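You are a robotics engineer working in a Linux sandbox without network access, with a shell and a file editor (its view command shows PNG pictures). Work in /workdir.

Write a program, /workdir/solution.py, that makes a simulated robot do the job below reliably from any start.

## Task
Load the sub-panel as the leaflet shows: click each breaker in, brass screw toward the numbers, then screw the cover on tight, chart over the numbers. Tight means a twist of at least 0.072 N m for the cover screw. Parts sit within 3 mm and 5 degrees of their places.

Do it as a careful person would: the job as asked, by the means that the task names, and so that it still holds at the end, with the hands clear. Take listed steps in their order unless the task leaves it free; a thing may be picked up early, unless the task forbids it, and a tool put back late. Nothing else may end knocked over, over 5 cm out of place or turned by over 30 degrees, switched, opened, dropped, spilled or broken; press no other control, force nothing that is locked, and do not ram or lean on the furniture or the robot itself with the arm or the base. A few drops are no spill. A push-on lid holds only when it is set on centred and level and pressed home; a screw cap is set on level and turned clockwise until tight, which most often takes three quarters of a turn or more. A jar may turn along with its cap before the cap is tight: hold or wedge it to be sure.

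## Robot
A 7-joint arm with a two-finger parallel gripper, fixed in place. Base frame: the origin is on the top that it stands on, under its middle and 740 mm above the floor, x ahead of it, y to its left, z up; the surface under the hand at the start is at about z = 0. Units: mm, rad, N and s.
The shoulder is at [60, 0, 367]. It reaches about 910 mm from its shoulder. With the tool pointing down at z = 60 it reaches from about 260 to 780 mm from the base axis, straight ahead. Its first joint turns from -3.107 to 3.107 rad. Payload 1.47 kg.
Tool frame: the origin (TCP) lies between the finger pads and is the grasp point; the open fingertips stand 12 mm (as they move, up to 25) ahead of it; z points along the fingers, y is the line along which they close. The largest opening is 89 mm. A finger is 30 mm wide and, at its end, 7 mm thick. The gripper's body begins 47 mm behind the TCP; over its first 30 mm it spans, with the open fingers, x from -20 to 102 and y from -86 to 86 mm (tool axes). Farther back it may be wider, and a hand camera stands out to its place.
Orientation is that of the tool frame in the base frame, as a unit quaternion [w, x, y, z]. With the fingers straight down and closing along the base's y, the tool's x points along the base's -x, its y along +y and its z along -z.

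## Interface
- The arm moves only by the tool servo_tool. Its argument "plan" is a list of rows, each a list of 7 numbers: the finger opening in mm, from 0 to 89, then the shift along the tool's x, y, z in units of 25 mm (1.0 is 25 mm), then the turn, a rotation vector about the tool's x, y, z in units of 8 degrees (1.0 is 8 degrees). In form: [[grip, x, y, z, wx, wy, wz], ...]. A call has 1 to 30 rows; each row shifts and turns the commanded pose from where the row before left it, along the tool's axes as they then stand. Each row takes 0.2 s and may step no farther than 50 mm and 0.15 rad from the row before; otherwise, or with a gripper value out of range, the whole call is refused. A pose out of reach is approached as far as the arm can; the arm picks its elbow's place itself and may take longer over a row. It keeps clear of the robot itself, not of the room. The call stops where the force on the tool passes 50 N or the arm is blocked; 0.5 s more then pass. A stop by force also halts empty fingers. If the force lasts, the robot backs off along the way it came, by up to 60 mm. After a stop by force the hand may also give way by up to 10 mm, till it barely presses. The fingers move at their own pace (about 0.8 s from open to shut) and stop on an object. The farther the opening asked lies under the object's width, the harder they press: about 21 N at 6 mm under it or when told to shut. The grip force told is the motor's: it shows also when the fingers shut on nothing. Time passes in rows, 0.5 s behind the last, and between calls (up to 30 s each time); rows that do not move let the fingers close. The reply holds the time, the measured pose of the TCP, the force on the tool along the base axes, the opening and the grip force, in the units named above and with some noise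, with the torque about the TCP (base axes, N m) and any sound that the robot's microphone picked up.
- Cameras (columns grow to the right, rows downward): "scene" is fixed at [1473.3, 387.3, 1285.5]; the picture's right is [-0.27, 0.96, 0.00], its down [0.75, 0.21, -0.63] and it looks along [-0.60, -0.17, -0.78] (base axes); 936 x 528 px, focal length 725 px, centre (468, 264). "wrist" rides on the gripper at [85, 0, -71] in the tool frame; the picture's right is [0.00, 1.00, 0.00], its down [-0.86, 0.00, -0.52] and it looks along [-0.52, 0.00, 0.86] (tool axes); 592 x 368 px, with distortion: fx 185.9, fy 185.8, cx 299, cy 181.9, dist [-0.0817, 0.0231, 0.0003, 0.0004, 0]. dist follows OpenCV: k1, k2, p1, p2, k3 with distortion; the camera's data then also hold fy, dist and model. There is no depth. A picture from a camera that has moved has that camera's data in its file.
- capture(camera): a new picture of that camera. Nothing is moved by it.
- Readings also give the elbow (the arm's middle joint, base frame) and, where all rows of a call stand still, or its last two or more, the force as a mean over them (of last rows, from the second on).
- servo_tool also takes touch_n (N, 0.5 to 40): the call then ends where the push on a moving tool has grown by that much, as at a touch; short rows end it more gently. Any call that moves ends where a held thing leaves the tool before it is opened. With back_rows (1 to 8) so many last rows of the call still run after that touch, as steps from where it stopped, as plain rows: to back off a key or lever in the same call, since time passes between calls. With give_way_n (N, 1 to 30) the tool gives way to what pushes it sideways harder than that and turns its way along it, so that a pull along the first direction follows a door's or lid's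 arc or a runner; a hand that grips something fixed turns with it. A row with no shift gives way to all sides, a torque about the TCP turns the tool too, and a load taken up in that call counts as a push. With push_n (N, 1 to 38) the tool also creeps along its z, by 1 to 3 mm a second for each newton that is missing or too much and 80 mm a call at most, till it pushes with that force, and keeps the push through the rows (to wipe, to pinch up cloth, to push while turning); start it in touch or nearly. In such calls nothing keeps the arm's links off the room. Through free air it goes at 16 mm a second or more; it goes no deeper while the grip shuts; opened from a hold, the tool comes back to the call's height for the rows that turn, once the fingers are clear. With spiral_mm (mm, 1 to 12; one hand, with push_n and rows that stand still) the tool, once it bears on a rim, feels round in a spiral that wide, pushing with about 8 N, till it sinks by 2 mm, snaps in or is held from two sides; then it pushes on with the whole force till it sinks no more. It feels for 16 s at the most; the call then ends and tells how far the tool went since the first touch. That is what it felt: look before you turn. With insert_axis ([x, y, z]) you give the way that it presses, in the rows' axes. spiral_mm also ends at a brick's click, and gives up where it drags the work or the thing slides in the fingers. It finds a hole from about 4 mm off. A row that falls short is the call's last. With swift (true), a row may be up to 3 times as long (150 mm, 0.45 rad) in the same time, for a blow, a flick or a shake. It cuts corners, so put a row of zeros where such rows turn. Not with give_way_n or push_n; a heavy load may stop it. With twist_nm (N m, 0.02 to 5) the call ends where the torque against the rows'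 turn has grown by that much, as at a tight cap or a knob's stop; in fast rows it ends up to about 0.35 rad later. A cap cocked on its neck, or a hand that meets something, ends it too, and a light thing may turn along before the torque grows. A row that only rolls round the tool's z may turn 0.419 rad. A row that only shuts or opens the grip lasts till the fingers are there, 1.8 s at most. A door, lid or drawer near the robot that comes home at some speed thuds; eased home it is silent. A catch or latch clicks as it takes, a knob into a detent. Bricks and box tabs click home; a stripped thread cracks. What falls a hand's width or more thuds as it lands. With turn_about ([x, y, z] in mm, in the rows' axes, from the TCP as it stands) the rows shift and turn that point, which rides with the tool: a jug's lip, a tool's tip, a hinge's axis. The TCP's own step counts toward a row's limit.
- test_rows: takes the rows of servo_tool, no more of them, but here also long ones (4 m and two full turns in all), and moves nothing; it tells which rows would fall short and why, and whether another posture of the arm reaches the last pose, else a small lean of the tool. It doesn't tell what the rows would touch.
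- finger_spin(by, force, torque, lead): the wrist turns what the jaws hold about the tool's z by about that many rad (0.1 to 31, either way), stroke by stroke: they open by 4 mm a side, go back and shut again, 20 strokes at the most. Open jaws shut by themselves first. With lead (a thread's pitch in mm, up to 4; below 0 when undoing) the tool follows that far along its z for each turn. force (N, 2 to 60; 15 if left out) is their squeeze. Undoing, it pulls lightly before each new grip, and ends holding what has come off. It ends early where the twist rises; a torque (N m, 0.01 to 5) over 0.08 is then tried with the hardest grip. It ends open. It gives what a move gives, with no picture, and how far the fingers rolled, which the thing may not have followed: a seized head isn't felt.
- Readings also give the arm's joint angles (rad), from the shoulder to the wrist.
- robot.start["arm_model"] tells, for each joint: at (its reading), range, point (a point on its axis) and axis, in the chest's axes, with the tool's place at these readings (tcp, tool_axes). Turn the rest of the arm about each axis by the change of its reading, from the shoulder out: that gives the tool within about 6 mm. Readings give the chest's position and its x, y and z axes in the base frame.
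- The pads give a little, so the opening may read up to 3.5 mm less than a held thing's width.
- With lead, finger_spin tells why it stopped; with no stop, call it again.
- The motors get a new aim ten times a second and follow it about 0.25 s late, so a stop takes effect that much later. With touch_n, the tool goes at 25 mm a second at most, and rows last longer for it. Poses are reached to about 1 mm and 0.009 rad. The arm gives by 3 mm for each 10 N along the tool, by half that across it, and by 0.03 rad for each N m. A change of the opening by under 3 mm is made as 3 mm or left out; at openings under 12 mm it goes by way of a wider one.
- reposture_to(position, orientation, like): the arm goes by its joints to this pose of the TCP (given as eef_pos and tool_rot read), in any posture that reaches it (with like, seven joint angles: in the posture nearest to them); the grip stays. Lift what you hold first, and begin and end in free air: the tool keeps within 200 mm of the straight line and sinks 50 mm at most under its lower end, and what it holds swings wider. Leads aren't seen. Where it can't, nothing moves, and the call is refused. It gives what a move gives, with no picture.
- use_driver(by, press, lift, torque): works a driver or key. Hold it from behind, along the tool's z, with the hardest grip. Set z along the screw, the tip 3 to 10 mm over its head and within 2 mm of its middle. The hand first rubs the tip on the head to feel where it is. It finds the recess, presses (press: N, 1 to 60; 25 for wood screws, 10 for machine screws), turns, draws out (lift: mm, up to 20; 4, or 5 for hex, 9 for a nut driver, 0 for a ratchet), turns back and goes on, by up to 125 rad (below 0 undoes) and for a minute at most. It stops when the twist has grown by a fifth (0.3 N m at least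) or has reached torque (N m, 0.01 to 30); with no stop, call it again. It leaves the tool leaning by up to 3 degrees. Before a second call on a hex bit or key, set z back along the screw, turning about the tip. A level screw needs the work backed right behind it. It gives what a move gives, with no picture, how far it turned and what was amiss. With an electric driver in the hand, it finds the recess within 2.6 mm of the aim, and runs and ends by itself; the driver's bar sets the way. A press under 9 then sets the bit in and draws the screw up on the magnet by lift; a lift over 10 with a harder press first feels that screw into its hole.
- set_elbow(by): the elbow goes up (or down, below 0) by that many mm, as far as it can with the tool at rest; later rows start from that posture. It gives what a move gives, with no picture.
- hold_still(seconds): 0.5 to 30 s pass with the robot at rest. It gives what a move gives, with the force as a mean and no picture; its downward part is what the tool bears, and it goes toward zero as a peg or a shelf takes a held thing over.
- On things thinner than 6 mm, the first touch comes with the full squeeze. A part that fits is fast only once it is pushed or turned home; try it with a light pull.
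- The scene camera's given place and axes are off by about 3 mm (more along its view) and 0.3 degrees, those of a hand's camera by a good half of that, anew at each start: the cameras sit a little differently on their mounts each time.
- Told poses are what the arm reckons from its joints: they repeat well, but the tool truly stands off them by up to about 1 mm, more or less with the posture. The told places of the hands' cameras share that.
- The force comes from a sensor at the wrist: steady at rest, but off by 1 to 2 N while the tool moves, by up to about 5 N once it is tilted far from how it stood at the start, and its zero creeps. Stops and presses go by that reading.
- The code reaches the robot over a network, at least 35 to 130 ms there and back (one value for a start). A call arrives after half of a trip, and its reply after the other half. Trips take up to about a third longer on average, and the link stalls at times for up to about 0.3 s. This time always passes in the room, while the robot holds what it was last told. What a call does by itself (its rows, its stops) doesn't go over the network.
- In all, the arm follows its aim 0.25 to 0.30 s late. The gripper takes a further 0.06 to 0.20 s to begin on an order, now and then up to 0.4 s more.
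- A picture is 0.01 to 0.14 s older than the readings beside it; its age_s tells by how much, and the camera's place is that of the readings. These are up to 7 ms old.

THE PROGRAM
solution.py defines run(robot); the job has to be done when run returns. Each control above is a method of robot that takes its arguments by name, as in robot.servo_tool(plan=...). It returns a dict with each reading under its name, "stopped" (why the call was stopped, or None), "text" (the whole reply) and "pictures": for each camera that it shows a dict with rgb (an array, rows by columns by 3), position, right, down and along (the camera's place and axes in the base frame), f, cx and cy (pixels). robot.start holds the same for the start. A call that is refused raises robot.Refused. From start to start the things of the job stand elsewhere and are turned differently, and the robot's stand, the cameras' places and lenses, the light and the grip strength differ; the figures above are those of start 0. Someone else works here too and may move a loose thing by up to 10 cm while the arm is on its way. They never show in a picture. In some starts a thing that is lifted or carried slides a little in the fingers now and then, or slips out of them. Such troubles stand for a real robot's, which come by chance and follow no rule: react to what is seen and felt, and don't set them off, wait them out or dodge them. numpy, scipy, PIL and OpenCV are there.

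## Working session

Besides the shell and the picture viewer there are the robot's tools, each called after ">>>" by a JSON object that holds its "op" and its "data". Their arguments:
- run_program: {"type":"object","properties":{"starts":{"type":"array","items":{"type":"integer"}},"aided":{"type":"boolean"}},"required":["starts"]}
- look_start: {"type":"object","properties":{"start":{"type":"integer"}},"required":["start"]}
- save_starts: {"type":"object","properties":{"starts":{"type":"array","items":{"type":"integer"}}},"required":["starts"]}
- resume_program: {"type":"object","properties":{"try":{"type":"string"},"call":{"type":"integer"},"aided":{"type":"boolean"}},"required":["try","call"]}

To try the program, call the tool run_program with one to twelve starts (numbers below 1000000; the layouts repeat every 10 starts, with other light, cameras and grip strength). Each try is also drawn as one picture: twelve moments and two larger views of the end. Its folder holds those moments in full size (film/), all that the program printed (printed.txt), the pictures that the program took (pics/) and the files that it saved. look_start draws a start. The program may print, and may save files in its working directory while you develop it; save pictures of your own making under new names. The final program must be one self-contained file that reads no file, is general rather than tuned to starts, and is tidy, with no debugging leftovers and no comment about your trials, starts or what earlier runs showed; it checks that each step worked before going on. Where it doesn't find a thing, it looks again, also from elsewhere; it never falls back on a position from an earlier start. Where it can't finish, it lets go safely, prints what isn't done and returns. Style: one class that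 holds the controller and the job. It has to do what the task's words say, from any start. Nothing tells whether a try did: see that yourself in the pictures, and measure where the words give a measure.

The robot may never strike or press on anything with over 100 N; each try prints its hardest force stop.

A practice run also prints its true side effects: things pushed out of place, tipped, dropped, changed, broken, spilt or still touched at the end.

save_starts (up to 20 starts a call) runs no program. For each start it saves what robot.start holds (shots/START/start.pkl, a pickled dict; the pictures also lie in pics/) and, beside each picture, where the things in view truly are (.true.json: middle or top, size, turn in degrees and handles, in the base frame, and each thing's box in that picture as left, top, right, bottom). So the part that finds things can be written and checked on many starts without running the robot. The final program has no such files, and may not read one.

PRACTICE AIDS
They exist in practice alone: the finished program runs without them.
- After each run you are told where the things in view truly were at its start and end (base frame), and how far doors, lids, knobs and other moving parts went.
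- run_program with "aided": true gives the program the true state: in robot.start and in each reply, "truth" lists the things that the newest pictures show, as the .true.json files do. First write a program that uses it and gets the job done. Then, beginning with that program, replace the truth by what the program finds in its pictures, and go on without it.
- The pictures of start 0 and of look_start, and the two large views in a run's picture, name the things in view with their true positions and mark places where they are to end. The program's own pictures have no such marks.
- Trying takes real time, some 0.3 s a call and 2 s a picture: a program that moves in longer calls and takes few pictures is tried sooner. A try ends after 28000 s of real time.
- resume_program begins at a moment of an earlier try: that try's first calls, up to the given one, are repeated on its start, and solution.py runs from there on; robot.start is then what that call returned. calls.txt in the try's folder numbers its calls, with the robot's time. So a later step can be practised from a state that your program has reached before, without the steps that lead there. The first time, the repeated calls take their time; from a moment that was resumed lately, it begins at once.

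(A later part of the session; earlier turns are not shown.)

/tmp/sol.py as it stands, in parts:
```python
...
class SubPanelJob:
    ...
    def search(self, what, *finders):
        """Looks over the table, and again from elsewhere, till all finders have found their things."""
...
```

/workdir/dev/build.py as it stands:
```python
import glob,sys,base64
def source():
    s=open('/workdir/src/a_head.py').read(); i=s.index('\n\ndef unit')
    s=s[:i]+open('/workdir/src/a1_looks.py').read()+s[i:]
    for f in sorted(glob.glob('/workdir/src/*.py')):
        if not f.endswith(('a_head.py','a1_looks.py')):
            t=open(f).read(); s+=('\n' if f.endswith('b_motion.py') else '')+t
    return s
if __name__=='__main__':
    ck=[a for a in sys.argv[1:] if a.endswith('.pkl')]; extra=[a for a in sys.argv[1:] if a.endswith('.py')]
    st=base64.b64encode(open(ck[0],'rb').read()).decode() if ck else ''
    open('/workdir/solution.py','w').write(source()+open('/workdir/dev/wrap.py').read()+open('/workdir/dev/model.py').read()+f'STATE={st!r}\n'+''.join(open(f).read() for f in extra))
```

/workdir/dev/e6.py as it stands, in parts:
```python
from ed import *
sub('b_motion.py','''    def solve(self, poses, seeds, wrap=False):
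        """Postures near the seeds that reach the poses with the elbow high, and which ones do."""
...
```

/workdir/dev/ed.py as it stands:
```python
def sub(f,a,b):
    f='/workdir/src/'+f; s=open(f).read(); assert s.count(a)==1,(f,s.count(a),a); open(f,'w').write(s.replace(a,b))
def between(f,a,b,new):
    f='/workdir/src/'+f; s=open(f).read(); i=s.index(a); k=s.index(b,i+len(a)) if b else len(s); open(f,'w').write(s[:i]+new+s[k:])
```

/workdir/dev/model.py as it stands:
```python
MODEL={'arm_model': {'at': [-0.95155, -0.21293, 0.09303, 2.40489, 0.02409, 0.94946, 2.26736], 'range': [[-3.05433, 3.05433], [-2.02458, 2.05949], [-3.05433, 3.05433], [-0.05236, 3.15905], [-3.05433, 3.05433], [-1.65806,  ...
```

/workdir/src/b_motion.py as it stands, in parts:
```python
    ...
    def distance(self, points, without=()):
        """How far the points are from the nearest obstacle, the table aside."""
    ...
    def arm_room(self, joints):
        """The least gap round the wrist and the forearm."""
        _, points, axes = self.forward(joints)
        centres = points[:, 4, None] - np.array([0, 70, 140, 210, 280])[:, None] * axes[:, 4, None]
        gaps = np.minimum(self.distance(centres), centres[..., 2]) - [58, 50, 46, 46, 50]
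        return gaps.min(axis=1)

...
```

```bash
cd /workdir/dev; cat > /tmp/e.py <<'E'
from ed import *
sub('b_motion.py','''        centres = points[:, 4, None] - np.array([0, 70, 140, 210, 280])[:, None] * axes[:, 4, None]
        gaps = np.minimum(self.distance(centres), centres[..., 2]) - [58, 50, 46, 46, 50]
''','''        back, across, radii = np.transpose([(0, 0, 58), (0, -28, 54), (0, 28, 54), (70, 0, 50),
                                            (140, 0, 46), (210, 0, 46), (280, 0, 50)])
        centres = points[:, 4, None] - back[:, None] * axes[:, 4, None] + across[:, None] * axes[:, 5, None]
        gaps = np.minimum(self.distance(centres), centres[..., 2]) - radii
''')
E
./py /tmp/e.py; cat ../src/a1_looks.py ../src/c_sight.py
```

```text
# How things look. Parts are painted boxes for edge fits; patterns are for finding (see match).
TINTS = {"black": (-0.4, -0.35, -0.25), "white": (0.33, 0.34, 0.33), "red": (1, -1, 0),
         "yellow": (0.3, 0.7, -1), "blue": (-1, 0, 1), "copper": (1, 0, -0.7),
         "grey": (-1, 0, 1.3), "wood": (1, 0, -1.3)}
MOUNT_PLAY = (2, 2, 2, 0.004, 0.004, 0.004)
ON_TABLE = (20, 20, 0, 0, 0, 0.2)
TABLE_PATTERN = [
    ("wood", 1, 0, [(-615, 615, -365, -320), (-615, 615, 320, 365), (-615, -570, -320, 320), (570, 615, -320, 320)]),
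    ("wood", -1, 0, [(-620, 620, -420, -375), (-620, 620, 375, 420), (-670, -625, -370, 370), (625, 670, -370, 370)])]
STABS = [(x - 6.25, x + 6.25, 3.75, 26.35, 15.8, 15.8) for x in SLOTS]
PANEL_PARTS = [("grey", (-165, 165, -105, 105, 0, RIM)), ("white", (-120, 120, 60.4, 68.9, 15.4, 15.4))]
PANEL_PATTERN = [
    ("plain", 1, 17, [(-150, 150, -90, -5), (-150, 150, 35, 90)]),
    ("black", 1, 17, [(-130, 130, -40, 0), (-130, 130, 30, 40)]),
    ("black", -0.5, 17, [(-120, 120, 58, 70)]),
    ("plain", 1, 66, [(-163, 163, -103, -90), (-163, 163, 90, 103), (-163, -150, -90, 90), (150, 163, -90, 90)]),
    ("wood", 1, 66, [(-165, 165, -125, -110), (-165, 165, 110, 125), (-185, -170, -105, 105)])]
COVER_PARTS = [("grey", (-168, 168, -108, 108, -2, 0)), ("white", (-127.5, 127.5, -81.2, -26.2, 0, 0))]
WINDOW = (-127.5, 127.5, -22, 22, 0, 0)
COVER_PATTERN = [
    ("grey", 2, [(-160, 160, 70, 102), (-160, 160, -102, -45), (-160, 160, 28, 42)]),
    ("grey", -1.5, [(-122, 122, -16, 16)]),
    ("plain", -1, [(-122, 122, -37, -28)]),
    ("wood", 1, [(-165, 165, -130, -115), (-165, 165, 115, 130), (-190, -175, -105, 105), (175, 190, -105, 105)])]
LEAFLET_PATTERN = [("wood", 1, 0, [(-200, 200, -120, -102)])] + [
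    (hue, weight, z, [(x0, x1, 0.577 * z - 104, 0.577 * z - 88) for x0, x1 in stretches])
    for z in (15, 120, 245) for hue, weight, stretches in (
        ("grey", 0.5, [(-205, 205)]), ("white", 0.5, [(-205, -150), (150, 205)]),
        ("white", -0.5, [(-260, -218), (218, 260)]))]
DRIVER_PARTS = [("grey", (-32, 33, -15.5, 15.5, 0, 0)), ("copper", (33, 60, -13.5, 13.5, 0, 0)),
                ("grey", (60, 159, -3.1, 3.1, 0, 0))]
DRIVER_PATTERN = [("orange", 1, 18, [(-46, -36, -9, 9)]), ("orange", 1, 16, [(38, 59, -10, 10)]),
                  ("plain", 1, 18, [(-27, 30, -11, 11)]), ("wood", -0.5, 8, [(70, 150, -2, 2)]),
                  ("wood", 0.5, 8, [(70, 150, -16, -8), (70, 150, 8, 16)])]
BREAKER_PATTERNS = {
    "lying": [("head", 1.5, 25, [(16, 30, -19, 19)]), ("black", 1, 25, [(-30, 12, -35, 35)]),
              ("wood", 0.5, 20, [(-32, 14, -48, -41), (-32, 14, 41, 48), (-43, -36, -37, 37)]),
              ("wood", 0.4, 20, [(19, 32, -38, -26), (19, 32, 26, 38)])],
    "upright": [("head", 1.5, 55, [(-11, 11, -19, 19)]), ("wood", -1, 30, [(-11, 11, -36, 36)]),
                ("black", 0.7, 40, [(-11, 11, -36, -25), (-11, 11, 25, 36)]),
                ("wood", 0.6, 55, [(-34, -20, -37, 37), (20, 34, -37, 37)])],
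    "on end": [("head", 1.5, 55, [(17, 30, -11, 11)]), ("black", 1, 72, [(-30, 12, -11, 11)]),
               ("wood", 0.9, 65, [(-32, 32, -30, -17), (-32, 32, 17, 30)])]}
SPECK_PATTERN = [("speck", 2, 4, [(-7, 7, -3, 3)]), ("speck", -1.5, 4, [
    (-20, 20, -17, -10), (-20, 20, 10, 17), (-22, -15, -10, 10), (15, 22, -10, 10)])]
SCREW_PATTERN = [
    ("speck", 1, 4, [(2, 15.5, -2.2, 2.2), (-2, 2, -2.2, 2.2)]),
    ("speck", 0.6, 4, [(-1.8, 1.8, -4.5, -2.5), (-1.8, 1.8, 2.5, 4.5)]),
    ("speck", -1, 4, [(5, 16, -6, -3.2), (5, 16, 3.2, 6)]),
    ("speck", -0.6, 4, [(-6, -3.2, -4, 4), (17, 20, -3, 3), (-2, 2, -9, -6), (-2, 2, 6, 9)])]

# Where the hand goes to see the table: distance from the robot, bearing and lean in degrees.
NEAR_STATIONS = [(400, -70, 8), (450, -38, 12), (450, -5, 12), (450, 30, 12)]
FAR_STATIONS = [(600, 28, 32), (600, -10, 32)]
LOW_STATIONS = [(340, -95, 5), (380, -60, 10), (380, -25, 10), (380, 10, 10), (380, 42, 10), (530, -35, 20),
                (530, 15, 20)]
MORE_STATIONS = [(560, -30, 20), (330, -90, 0), (330, -50, 0), (330, -15, 0), (330, 20, 0),
                 (520, 15, 15), (580, 45, 30)]

    # ------------------------------------------------------------------------------------- sight

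    def snap(self):
        """Takes a picture with the hand's camera."""
        self.rest()
        return self.develop(self.listen(self.robot.capture(camera="wrist"))["pictures"]["wrist"])

    def develop(self, picture):
        """A view: the picture balanced on the white gripper, its camera, and where the hand is not."""
        rgb = np.float32(picture["rgb"])
        white = np.median(rgb[-18:, 240:360].reshape(-1, 3), axis=0)
        if white.max() < 240 or not self.whites:
            self.whites.append(white / white.mean())
        rgb /= np.float32(np.median(self.whites, axis=0))
        camera = shift(picture["position"])
        camera[:3, :3] = Rotation.from_matrix(
            np.transpose([picture["right"], picture["down"], picture["along"]])).as_matrix()
        view = SimpleNamespace(
            camera=camera, tool=self.pose.copy(), free=np.ones(rgb.shape[:2], np.float32),
            focal=np.array([picture["f"], picture.get("fy", picture["f"])]),
            centre=np.array([picture["cx"], picture["cy"]]), lens=picture.get("dist", [0] * 5))
        view.free[:2] = view.free[305:] = view.free[:, :2] = view.free[:, -2:] = 0
        finger = finger_balls(self.opening)
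        for side, balls in product((1, -1), (finger[:12], finger[12:16], finger[14:])):
            reach = np.array(list(product((-1, 1), repeat=3))) * (balls[:, None, 3:] + 1.5)
            self.blot(view, carry(view.tool, (balls[:, None, :3] + reach).reshape(-1, 3) * [1, side, 1]))
        view.rgb = rgb / np.float32(white.mean())
        view.hues = hues(view.rgb)
        return view

    def blot(self, view, points, mask=None):
        """Clears the mask of a view within the hull of the points."""
        pixels = self.project(view, points)
        hull = cv2.convexHull(np.int32(pixels[np.abs(pixels).max(axis=1) < 9000]))
        if hull is not None:
            cv2.fillConvexPoly(view.free if mask is None else mask, hull, 0)

    def project(self, view, points, mount=None):
        """Where points show in a view; those behind the camera land far outside."""
        camera = view.camera @ (self.mount if mount is None else mount)
        local = (points - camera[:3, 3]) @ camera[:3, :3]
        plane = local[..., :2] / np.maximum(local[..., 2:], 1e-3)
        inner = plane / np.maximum(np.sqrt((plane ** 2).sum(axis=-1, keepdims=True)) / 3, 1)
        square = (inner ** 2).sum(axis=-1, keepdims=True)
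        k1, k2, p1, p2, k3 = view.lens
        bent = (plane * (1 + square * (k1 + square * (k2 + square * k3))
                         + 2 * (inner @ [p2, p1])[..., None]) + square * [p2, p1])
        return np.clip(bent * view.focal + view.centre, -1e4, 1e4)

    def eye(self, view):
        return (view.camera @ self.mount)[:3, 3]

    def edges(self, view, pose, parts, screens, reach):
        """Outline points of the parts, where their edges truly show, the normals and the weights."""
        eye = self.eye(view)
        spacing = max(np.linalg.norm(eye - pose[:3, 3]) / 60, 2.5)
        local, inward, along, tints = outline(parts, carry(inverse(pose), eye), spacing)
        points = carry(pose, local)
        pixels = self.project(view, points)
        seen = sample(view.free, pixels) > 0.99
        for screen in screens:
            seen[seen] = ~hidden(eye, points[seen], *screen)
        if seen.sum() < 3:
            return np.zeros((0, 3)), np.zeros((0, 2)), np.zeros((0, 2)), np.zeros(0)
        local, pixels, tints = local[seen], pixels[seen], tints[seen]
        tangents = unit(self.project(view, carry(pose, local + along[seen])) - pixels)
        normals = tangents[:, ::-1] * [1, -1]
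        inside = self.project(view, carry(pose, local + inward[seen])) - pixels
        normals *= np.where((normals * inside).sum(axis=1, keepdims=True) > 0, -1, 1)
        steps = np.arange(-reach - 2, reach + 2.1, 0.5)
        lines = pixels[:, None] + steps[:, None] * normals[:, None]
        colours = sum(sample(view.rgb, lines + side * tangents[:, None]) for side in (-1, 0, 1)) / 3
        fall = -gaussian_filter1d(np.einsum("ijk,ik->ij", colours, tints), 1.4, order=1)
        liking = fall * sample(view.free, lines) * np.exp(-(steps / (1.3 * reach)) ** 2)
        peaks = (fall[:, 1:-1] >= fall[:, :-2]) & (fall[:, 1:-1] >= fall[:, 2:])
        best = (liking[:, 1:-1] * peaks).argmax(axis=1) + 1
        before, at, after = (fall[np.arange(len(best)), best + k] for k in (-1, 0, 1))
        fine = np.clip((before - after) / np.minimum(before - 2 * at + after, -1e-9) / 2, -1, 1)
        found = pixels + (steps[best] + 0.5 * fine)[:, None] * normals
        return local, found, normals, ramp(at / colours.mean(axis=(1, 2)), 0.01, 0.05)

    def fit(self, views, thing, parts, play, frame=None, reach=8, calibrate=False):
        """Fits a thing's pose to its edges in the views; gives the share of its outline that agrees.

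        play tells how far it may be off along and about the axes of the frame. With calibrate,
        the camera's place on the hand is fitted too.
        """
        frame = shift(thing.pose[:3, 3]) if frame is None else frame
        start, mount = thing.pose, self.mount
        spread = np.array([*play, *(MOUNT_PLAY if calibrate else [0] * 6)], float)
        loose = np.eye(12)[spread > 0] * spread
        values = np.zeros(len(loose))
        others = self.obstacles(without=[thing])

        def misses(guess, marks):
            change = guess @ loose
            pose, seat = nudge(frame, change[:6]) @ start, mount @ nudge(np.eye(4), change[6:])
            return np.concatenate([((self.project(view, carry(pose, local), seat) - found) * normals).sum(1)
                                   for view, (local, found, normals, _) in zip(views, marks)]), pose, seat

        for width in (reach, reach, 0.6 * reach, 0.4 * reach, 2.5, 2, 2):
            screens = others + [(thing.pose, thing.boxes)]
            marks = [self.edges(view, thing.pose, parts, screens, max(width, 2)) for view in views]
            clarity = np.concatenate([mark[3] for mark in marks])
            miss = misses(values, marks)[0]
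            if clarity.sum() < 8:
                return 0.0
            slopes = np.column_stack([(misses(values + 1e-3 * step, marks)[0] - miss) / 1e-3
                                      for step in np.eye(len(values))])
            for scale in (width / 2, width / 3, width / 4):
                weights = clarity / (1 + (miss / scale) ** 2) ** 2
                step = -np.linalg.solve(slopes.T * weights @ slopes + np.eye(len(values)),
                                        slopes.T * weights @ miss + values)
                values, miss = values + step, miss + slopes @ step
            _, thing.pose, self.mount = misses(values, marks)
        return float(np.mean(clarity * (np.abs(miss) < 1)))

    def layer(self, views, masks, names, points):
        """Hues at the points as the views show them together, and how well each point is seen."""
        sums, total = np.zeros((*points.shape[:2], len(names)), np.float32), 1e-6
        for view, mask in zip(views, masks):
            pixels, rays = self.project(view, points), self.eye(view) - points
            squares = (rays ** 2).sum(axis=2)
            weight = sample(mask, pixels) * np.float32(rays[..., 2] ** 2 * 1e5 / squares ** 2)
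            for i, name in enumerate(names):
                sums[..., i] += weight * sample(view.hues[name], pixels)
            total = total + weight
        return sums / total[..., None], ramp(total, 0, 0.05)

    def match(self, views, pattern, centre, radius, cell, count=1, apart=40, masks=None):
        """The best places for a pattern within a square, each as (score from 0 to 1, pose).

        A pattern is a list of (hue, weight, height, rectangles); a weight below 0 forbids the hue.
        """
        span = max(np.hypot(*np.abs(np.reshape(shapes, (-1, 2, 2))).max(axis=(0, 2)))
                   for *_, shapes in pattern)
        size, edge = int((radius + span) / cell) + 1, int(span / cell) + 1
        line = np.arange(-size, size + 1) * cell
        ground = np.dstack([*np.meshgrid(line + centre[0], line + centre[1]), np.zeros((len(line),) * 2)])
        masks = [view.free for view in views] if masks is None else masks
        maps = {}
        for height in {row[2] for row in pattern}:
            names = list({row[0] for row in pattern if row[2] == height})
            shown, known = self.layer(views, masks, names, ground + Z * height)
            maps.update({(name, height): (shown[..., i] - 0.5) * known for i, name in enumerate(names)})
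        across = np.arange(-edge, edge + 1) * cell
        headings = np.linspace(0, 2 * np.pi, int(3.5 * span / cell), endpoint=False)
        best, choice = np.full((2 * (size - edge) + 1,) * 2, -1.0), 0
        total = sum(abs(row[1]) for row in pattern)
        for heading in headings:
            x = np.cos(heading) * across + np.sin(heading) * across[:, None]
            y = np.cos(heading) * across[:, None] - np.sin(heading) * across
            kernels = dict.fromkeys(maps, 0)
            for name, weight, height, shapes in pattern:
                area = sum(ramp(np.minimum(np.minimum(x - x0, x1 - x), np.minimum(y - y0, y1 - y)),
                                -cell / 2, cell / 2) for x0, x1, y0, y1 in shapes)
                kernels[name, height] = kernels[name, height] + area * (weight / total / area.sum())
            score = 0.5 + sum(cv2.matchTemplate(np.float32(maps[key]), np.float32(kernel), cv2.TM_CCORR)
                              for key, kernel in kernels.items())
            choice, best = np.where(score > best, heading, choice), np.maximum(best, score)
        ground, found = ground[edge:-edge, edge:-edge], []
        for _ in range(count):
            peak = np.unravel_index(best.argmax(), best.shape)
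            found.append((float(best[peak]), flat(ground[peak], choice[peak])))
            best[np.linalg.norm(ground - ground[peak], axis=2) < apart] = 0
        return found
```

```bash
cd /workdir/src; cat d_find.py
```

```text
    # ------------------------------------------------------------------------- finding the things

    def open_masks(self, views, without=()):
        """For each view, where it shows neither the hand nor one of the known things."""
        masks = [view.free.copy() for view in views]
        for view, mask in zip(views, masks):
            for pose, boxes in self.obstacles(without):
                ends = carry(pose, corners(boxes))
                self.blot(view, np.linspace(ends[:, None], ends, 5).reshape(-1, 3), mask)
        return masks

    def shown(self, views, hue, points, without=()):
        """The mean of a hue where the views show the points; with no hue, the share that they show."""
        values = []
        for view in views:
            pixels = self.project(view, points)
            seen = sample(view.free, pixels) > 0.99
            for screen in self.obstacles(without):
                seen &= ~hidden(self.eye(view), points, *screen)
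            values += (sample(view.hues[hue], pixels)[seen] if hue else seen).tolist()
        return sum(values) / max(len(values), 1)

    def fit_breaker(self, views, breaker, play=ON_TABLE, frame=None, reach=6):
        """Fits a breaker and tells which end has the brass screw; gives how well it agrees."""
        parts = [("black", BREAKER[0]), (breaker.colour, BREAKER[1])]
        agreement = self.fit(views, breaker, parts, play, frame, reach)
        ends = [breaker.pose, breaker.pose @ turn(Z * np.pi)]
        signs = []
        for end in ends:
            toggle = carry(end, list(product((-2, 2), (5, 7, 9), (72.5,))))
            brass = carry(end, list(product((-2, 0, 2), (-31, -29, -27), (47.5,))))
            signs.append(self.shown(views, "black", toggle, [breaker]) - self.shown(views, "black", brass, [breaker]))
        breaker.pose, breaker.sure = ends[int(np.argmax(signs))], abs(signs[0] - signs[1])
        head = carry(breaker.pose, list(product((-11, 0, 11), (-18, -9, 0, 9, 18), (50, 55, 60))))
        return agreement * ramp(self.shown(views, breaker.colour, head, [breaker]), 0.2, 0.5)

    def find_breakers(self, views):
        """Finds the loose breakers; tells whether all that are still needed are there."""
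        self.breakers, guesses, wanted = [], [], ORDER[self.filled:]
        masks = self.open_masks(views)
        for colour, rest in product(sorted(set(wanted)), RESTS):
            pattern = [(colour if hue == "head" else hue, *row) for hue, *row in BREAKER_PATTERNS[rest]]
            for score, pose in self.match(views, pattern, (400, 0), 480, 3, 8, 16, masks):
                guess = SimpleNamespace(pose=pose @ RESTS[rest], boxes=BREAKER, colour=colour, rest=rest)
                if score > 0.64:
                    guesses.append((score + self.fit_breaker(views, guess, reach=4), guess))
        for merit, guess in sorted(guesses, key=lambda pair: -pair[0]):
            core = carry(guess.pose, list(product((0,), (-15, 0, 15), (10, 30, 55))))
            known = [other.colour for other in self.breakers].count(guess.colour)
            doubted = any(np.linalg.norm(carry(guess.pose, 32 * Z) - place) < 12 for place in self.doubted)
            if merit > 1.3 and self.distance(core).min() > 3 and known < wanted.count(guess.colour) and not doubted:
                self.breakers.append(guess)
        return len(self.breakers) == len(wanted)

    def likeness(self, views, gains, pose):
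        """The sum of the gains over the body, the head and the edges of a breaker in that pose."""
        points, total = carry(pose, BREAKER_CORNERS), 0.0
        for view, gain in zip(views, gains):
            eye, canvas = self.eye(view), np.zeros(view.free.shape, np.uint8)
            pixels = np.int32(8 * self.project(view, points)).reshape(3, 8, 2)
            farthest = np.linalg.norm(points - eye, axis=1).reshape(3, 8).argmax(axis=1)
            for part in (0, 1, 2)[::1 if (eye - pose[:3, 3]) @ pose[:3, 2] > 46 else -1]:
                cv2.fillConvexPoly(canvas, cv2.convexHull(pixels[part]), 1 + part % 2, shift=3)
                cv2.polylines(canvas, pixels[part, NEAR_EDGES[farthest[part]]], False, 3, shift=3)
            x, y, width, height = cv2.boundingRect(canvas)
            total += np.choose(canvas[y:y + height, x:x + width], gain[:, y:y + height, x:x + width]).sum()
        return total

    def fit_stray(self, views, colour, place):
        """A list of the breaker in any pose, if one is found by trial round a place."""
        gains = []
        for view, mask in zip(views, self.open_masks(views)):
            level = cv2.GaussianBlur(np.log(view.rgb.mean(axis=2) + 0.035), (0, 0), 1.0)
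            steep = ramp(np.hypot(*np.gradient(level)), 0.015, 0.06)
            gains.append(view.free * np.array([0 * steep, view.hues["black"] * (1 + 0.8 * mask) - 1 - 0.3 * steep,
                                               3 * view.hues[colour] - 1.2, 3 * steep - 1.5]))
        core = list(product((-8, 8), (-33, 0, 33), (5, 23, 41))) + list(product((-8, 8), (-17, 17), (58,)))

        def tried(poses):
            points = carry(np.array(poses), core)
            sunk = ((self.distance(points) < 0.5) | (points[..., 2] < 0)).sum(axis=1)
            return [(self.likeness(views, gains, pose) - 25 * len(views) * count, pose)
                    for pose, count in zip(poses, sunk)]

        def best(rivals, count):
            return sorted(rivals, key=lambda rival: -rival[0])[:count]

        anchors = [(self.patch(views, hue, place, 45)[1], height) for hue, height in ((colour, 54), ("black", 23))]
        spins = Rotation.random(800, random_state=self.random).as_rotvec()
        family = [rival for point, height in anchors for rival in best(tried(
            [shift(point) @ turn(spin) @ shift(-height * Z) for spin in spins]), 24)]
        for size in np.geomspace(1, 0.08, 40):
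            changes = self.random.normal(0, size, (10, 6)) * [4, 4, 12, 0.3, 0.3, 0.3]
            changes *= self.random.random(changes.shape) < 0.5
            family = best([best([rival] + tried([nudge(shift(carry(rival[1], 54 * Z)), change) @ rival[1]
                                                 for change in changes]), 1)[0]
                           for rival in family], max(len(family) - 1, 3))
        self.log("stray", colour, [rival[0] for rival in family])
        stray = SimpleNamespace(pose=family[0][1], boxes=BREAKER, colour=colour, rest="askew")
        apart = (self.distance(carry(stray.pose, core)) > 0).mean() > 0.7
        return [stray] if family[0][0] > 200 * len(views) and apart else []

    def seated_heads(self):
        """The colour and the box of each head in the panel."""
        return list(zip(ORDER, self.panel.boxes[len(PANEL) + 1::3]))

    def patch(self, views, hue, centre, radius):
        """How plainly the views show a patch of that hue that belongs to no known thing, and where."""
        masks = self.open_masks(views, [] if hue == "black" else [self.panel])
        for (view, mask), (colour, head) in product(zip(views, masks), self.seated_heads()):
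            if colour == hue:
                self.blot(view, carry(self.panel.pose, corners(np.add(head, [-4, 4] * 3))), mask)
        line, found = np.arange(-radius, radius + 1, 3.0), []
        for height in range(15, 100, 14):
            points = np.dstack([*np.meshgrid(line + centre[0], line + centre[1]), np.full((len(line),) * 2, height)])
            shown, known = self.layer(views, masks, [hue], points)
            scores = cv2.blur(shown[..., 0] * known * (self.inland(points) > 15), (7, 7))
            found.append((scores.max(), points.reshape(-1, 3)[scores.argmax()]))
        return max(found, key=lambda pair: pair[0])

    def find_strays(self, views):
        """Finds breakers that have fallen askew, against others or into the panel, by head or body."""
        wanted = ORDER[self.filled:]
        for hue, colour in [(hue or colour, colour) for hue in (None, None, "black") for colour in sorted(set(wanted))]:
            if [other.colour for other in self.breakers].count(colour) == wanted.count(colour):
                continue
            score, place = self.patch(views, hue, (400, 0), 480)
            self.log("stray head", hue, score, place)
            if score < 0.25:
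                continue
            unknown = SimpleNamespace(pose=shift(place * [1, 1, 0]), boxes=[(-45, 45, -45, 45, 0, 90)], colour=None)
            self.breakers.append(unknown)
            try:
                close = [self.look(place, 220, bearing(place - BASE) + side * DEG, [unknown], -10 * DEG)
                         for side in (-135, -45, 45, 135)]
            finally:
                self.breakers.pop()
            self.breakers += self.fit_stray(close, colour, place)
        return len(self.breakers) == len(wanted)

    def fit_panel(self, views, play=ON_TABLE, **options):
        parts = PANEL_PARTS + [("copper", stab) for stab in STABS[self.filled:]]
        if self.filled == len(ORDER):
            parts += self.seated_heads()
        return self.fit(views, self.panel, parts, play, **options)

    def find_panel(self, views):
        slots = [("orange", 0.15, 17, [stab[:4]]) for stab in STABS[self.filled:]] + [
            (colour, 0.25, 80, [(x - 10, x + 10, -19, 19)]) for colour, x in zip(ORDER, SLOTS[:self.filled])]
        score, pose = self.match(views, PANEL_PATTERN + slots, (500, 0), 550, 5)[0]
        self.log("find panel", score)
        if score > 0.75:
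            self.panel = SimpleNamespace(pose=pose, boxes=self.panel.boxes if self.panel else PANEL)
        return score > 0.75 and self.fit_panel(views, reach=4) > 0.4

    def find_leaflet(self, views):
        score, pose = self.match(views, LEAFLET_PATTERN, (450, 0), 550, 8)[0]
        self.leaflet = SimpleNamespace(pose=pose @ BOARD, boxes=LEAFLET)
        return self.fit(views, self.leaflet, [("white", (-210, 210, 0, 306, 0, 0))], ON_TABLE) > 0.35

    def find_table(self, views):
        score, pose = self.match(views, TABLE_PATTERN, (450, 0), 450, 12)[0]
        pose = pose @ turn(Z * np.pi * (pose[:3, 0] @ (pose[:3, 3] - BASE) < 0))
        self.table = SimpleNamespace(pose=pose, boxes=[])
        agreement = self.fit(views, self.table, [("wood", TABLE)], ON_TABLE)
        self.log("table", score, agreement, self.table.pose[:2, 3], bearing(self.table.pose[:3, 0]) / DEG)
        side = np.sign(carry(inverse(pose), self.leaflet.pose[:3, 3])[1])
        self.walls = [(self.table.pose @ np.diag([1, side, 1, 1]), WALLS)] if score > 0.65 else []
        return score > 0.65

    def fit_cover(self, views, play=(20, 20, 5, 0.1, 0.1, 0.2), **options):
        window = [("wood", WINDOW)] if self.cover.pose[2, 3] < 40 else []
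        return self.fit(views, self.cover, COVER_PARTS + window, play, **options)

    def find_cover(self, views):
        """Finds the cover on its tray or, failing that, where it has come to lie on the panel."""
        known, fits = self.cover, []
        for height in (18, 45, 76):
            pattern = [(hue, weight, height, shapes) for hue, weight, shapes in COVER_PATTERN]
            score, pose = self.match(views, pattern, (600, 50), 600, 5)[0]
            self.cover = SimpleNamespace(pose=shift(height * Z) @ pose, boxes=COVER)
            agreement = max(self.fit_cover(views, reach=reach) for reach in (14, 8, 5))
            self.log("find cover", height, score, agreement, self.cover.pose[:3, 3], self.cover.pose[2, :2] / DEG)
            fits += [(agreement, self.cover)] if score > 0.65 and agreement > 0.6 else []
        self.cover = max(fits, key=lambda pair: pair[0])[1] if fits else known
        return bool(fits)

    def find_driver(self, views):
        score, pose = self.match(views, DRIVER_PATTERN, (500, 0), 500, 4)[0]
        if score > 0.75:
            self.driver = SimpleNamespace(pose=pose @ DRIVER_REST, boxes=DRIVER)
        return score > 0.75

    def look(self, target, distance, heading=None, without=(), lean=15 * DEG):
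        """Takes a picture of a place from about that distance; at the usual lean, from right above."""
        options = np.array(list(product(np.arange(12) * 30 * DEG, np.array([-20, 0, 20, 40, 60]) * DEG,
                                        (1, 1.25, 1.6))))
        poses = np.array([downward(target, side, slant) @ shift(-EYE - GAZE * distance * far)
                          for side, slant, far in options])
        costs = 2 * np.abs(options[:, 1] - lean) + 2 * options[:, 2] + self.jitter(len(poses))
        if heading is not None:
            costs += 3 * (1 - np.cos(options[:, 0] - heading))
        costs[self.hand_room(poses, self.grip, load=self.load) < 20] = np.inf
        costs[poses[:, 2, 3] < 50] = np.inf
        for screen in self.obstacles(without):
            costs += 3 * hidden(target + 5 * Z, carry(poses, EYE), *screen)
        self.travel_best(poses, costs)
        return self.snap()

    def overview(self, stations, height=340):
        """Pictures from stations round the robot, each (distance, bearing, lean)."""
        views = []
        for distance, side, lean in stations:
            poses = np.array([downward(BASE + carry(turn(Z * side * DEG), [distance, 0, height + rise]),
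                                       side * DEG, lean * DEG) for rise in (0, 40, 80, 130)])
            blocked = self.hand_room(poses, 89) < 25
            try:
                self.travel_best(poses, np.where(blocked, np.inf, [0, 1, 2, 3]))
            except Unreachable:
                continue
            if self.grip < 89:
                self.set_grip(89)
            views.append(self.snap())
        if not views:
            raise Unreachable("the hand has no way to where it can look over the table")
        return views

    def search(self, what, *finders):
        """Looks over the table, and again from elsewhere, till all finders have found their things."""
        views = []
        for stations in (NEAR_STATIONS + FAR_STATIONS, MORE_STATIONS):
            views += self.overview(stations)
            if all([finder(views) for finder in finders]):
                return views
        raise Setback(f"did not find {what}")

    def survey(self):
        """Finds everything, and measures on the panel how the camera sits on the hand."""
        self.move(shift(Z * max(370 - self.pose[2, 3], 0)) @ self.aim)
        views = self.search("the panel, its cover, the driver, the leaflet or the table's edges",
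                            self.find_panel, self.find_leaflet, self.find_cover, self.find_driver, self.find_table)
        middle = carry(self.panel.pose, 30 * Z)
        outward = bearing(middle - BASE)
        close = [self.look(middle, distance, outward + side * DEG)
                 for side, distance in ((45, 260), (130, 190), (-130, 220), (-45, 170))]
        self.mount = np.eye(4)
        if self.fit_panel(close, reach=6, calibrate=True) < 0.5:
            raise Setback("the panel does not show as expected")
        self.find_leaflet(views)
        self.find_cover(views)
        self.find_table(views)
        if not self.find_breakers(views):
            self.find_breakers(views + self.overview(MORE_STATIONS))

    def look_again(self):
        """After a setback, when things may lie elsewhere: finds them anew."""
        views = self.overview(NEAR_STATIONS + FAR_STATIONS)
        for thing, fitter, finder in ((self.panel, self.fit_panel, self.find_panel),
                                      (self.cover, self.fit_cover, self.find_cover)):
            before = thing.pose
            agreement = fitter(views, reach=3)
            self.log("again", agreement, (inverse(before) @ thing.pose)[:3, 3])
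            if agreement < 0.6 or np.linalg.norm(thing.pose[:3, 3] - before[:3, 3]) < 2:
                thing.pose = before
            if agreement < 0.6:
                finder(views)
        self.find_driver(views)
        if not (self.find_breakers(views) or self.find_strays(views)):
            views += self.overview(MORE_STATIONS)
            if not self.find_breakers(views):
                self.find_strays(views)
        self.doubted = []
        self.log("breakers", len(self.breakers), "of", len(ORDER) - self.filled)
```

```bash
cd /workdir/dev; python3 build.py; cat > swings.py <<'E'
import sys,re,glob,numpy as np
np.set_printoptions(precision=2,suppress=True)
n=0
for f in sorted(glob.glob(f'/workdir/runs/{sys.argv[1]}_start*/trace.txt')):
    for l in open(f):
        m=re.search(r' q \[(.*?)\] like \[(.*?)\]',l)
        if m:
            n+=1; q,k=(np.array(x.split(),float) for x in m.groups()); d=q-k
            if np.abs(d).max()>0.45 and not (abs(k[1])<0.15 and abs(d[1])<0.1 and abs(d[3])<0.1) and not (abs(k[5])<0.2 and np.abs(d[:4]).max()<0.3): print(f[14:25],l.split()[0],q,k)
print(n,'swings')
E
```

```text
(no output)
```

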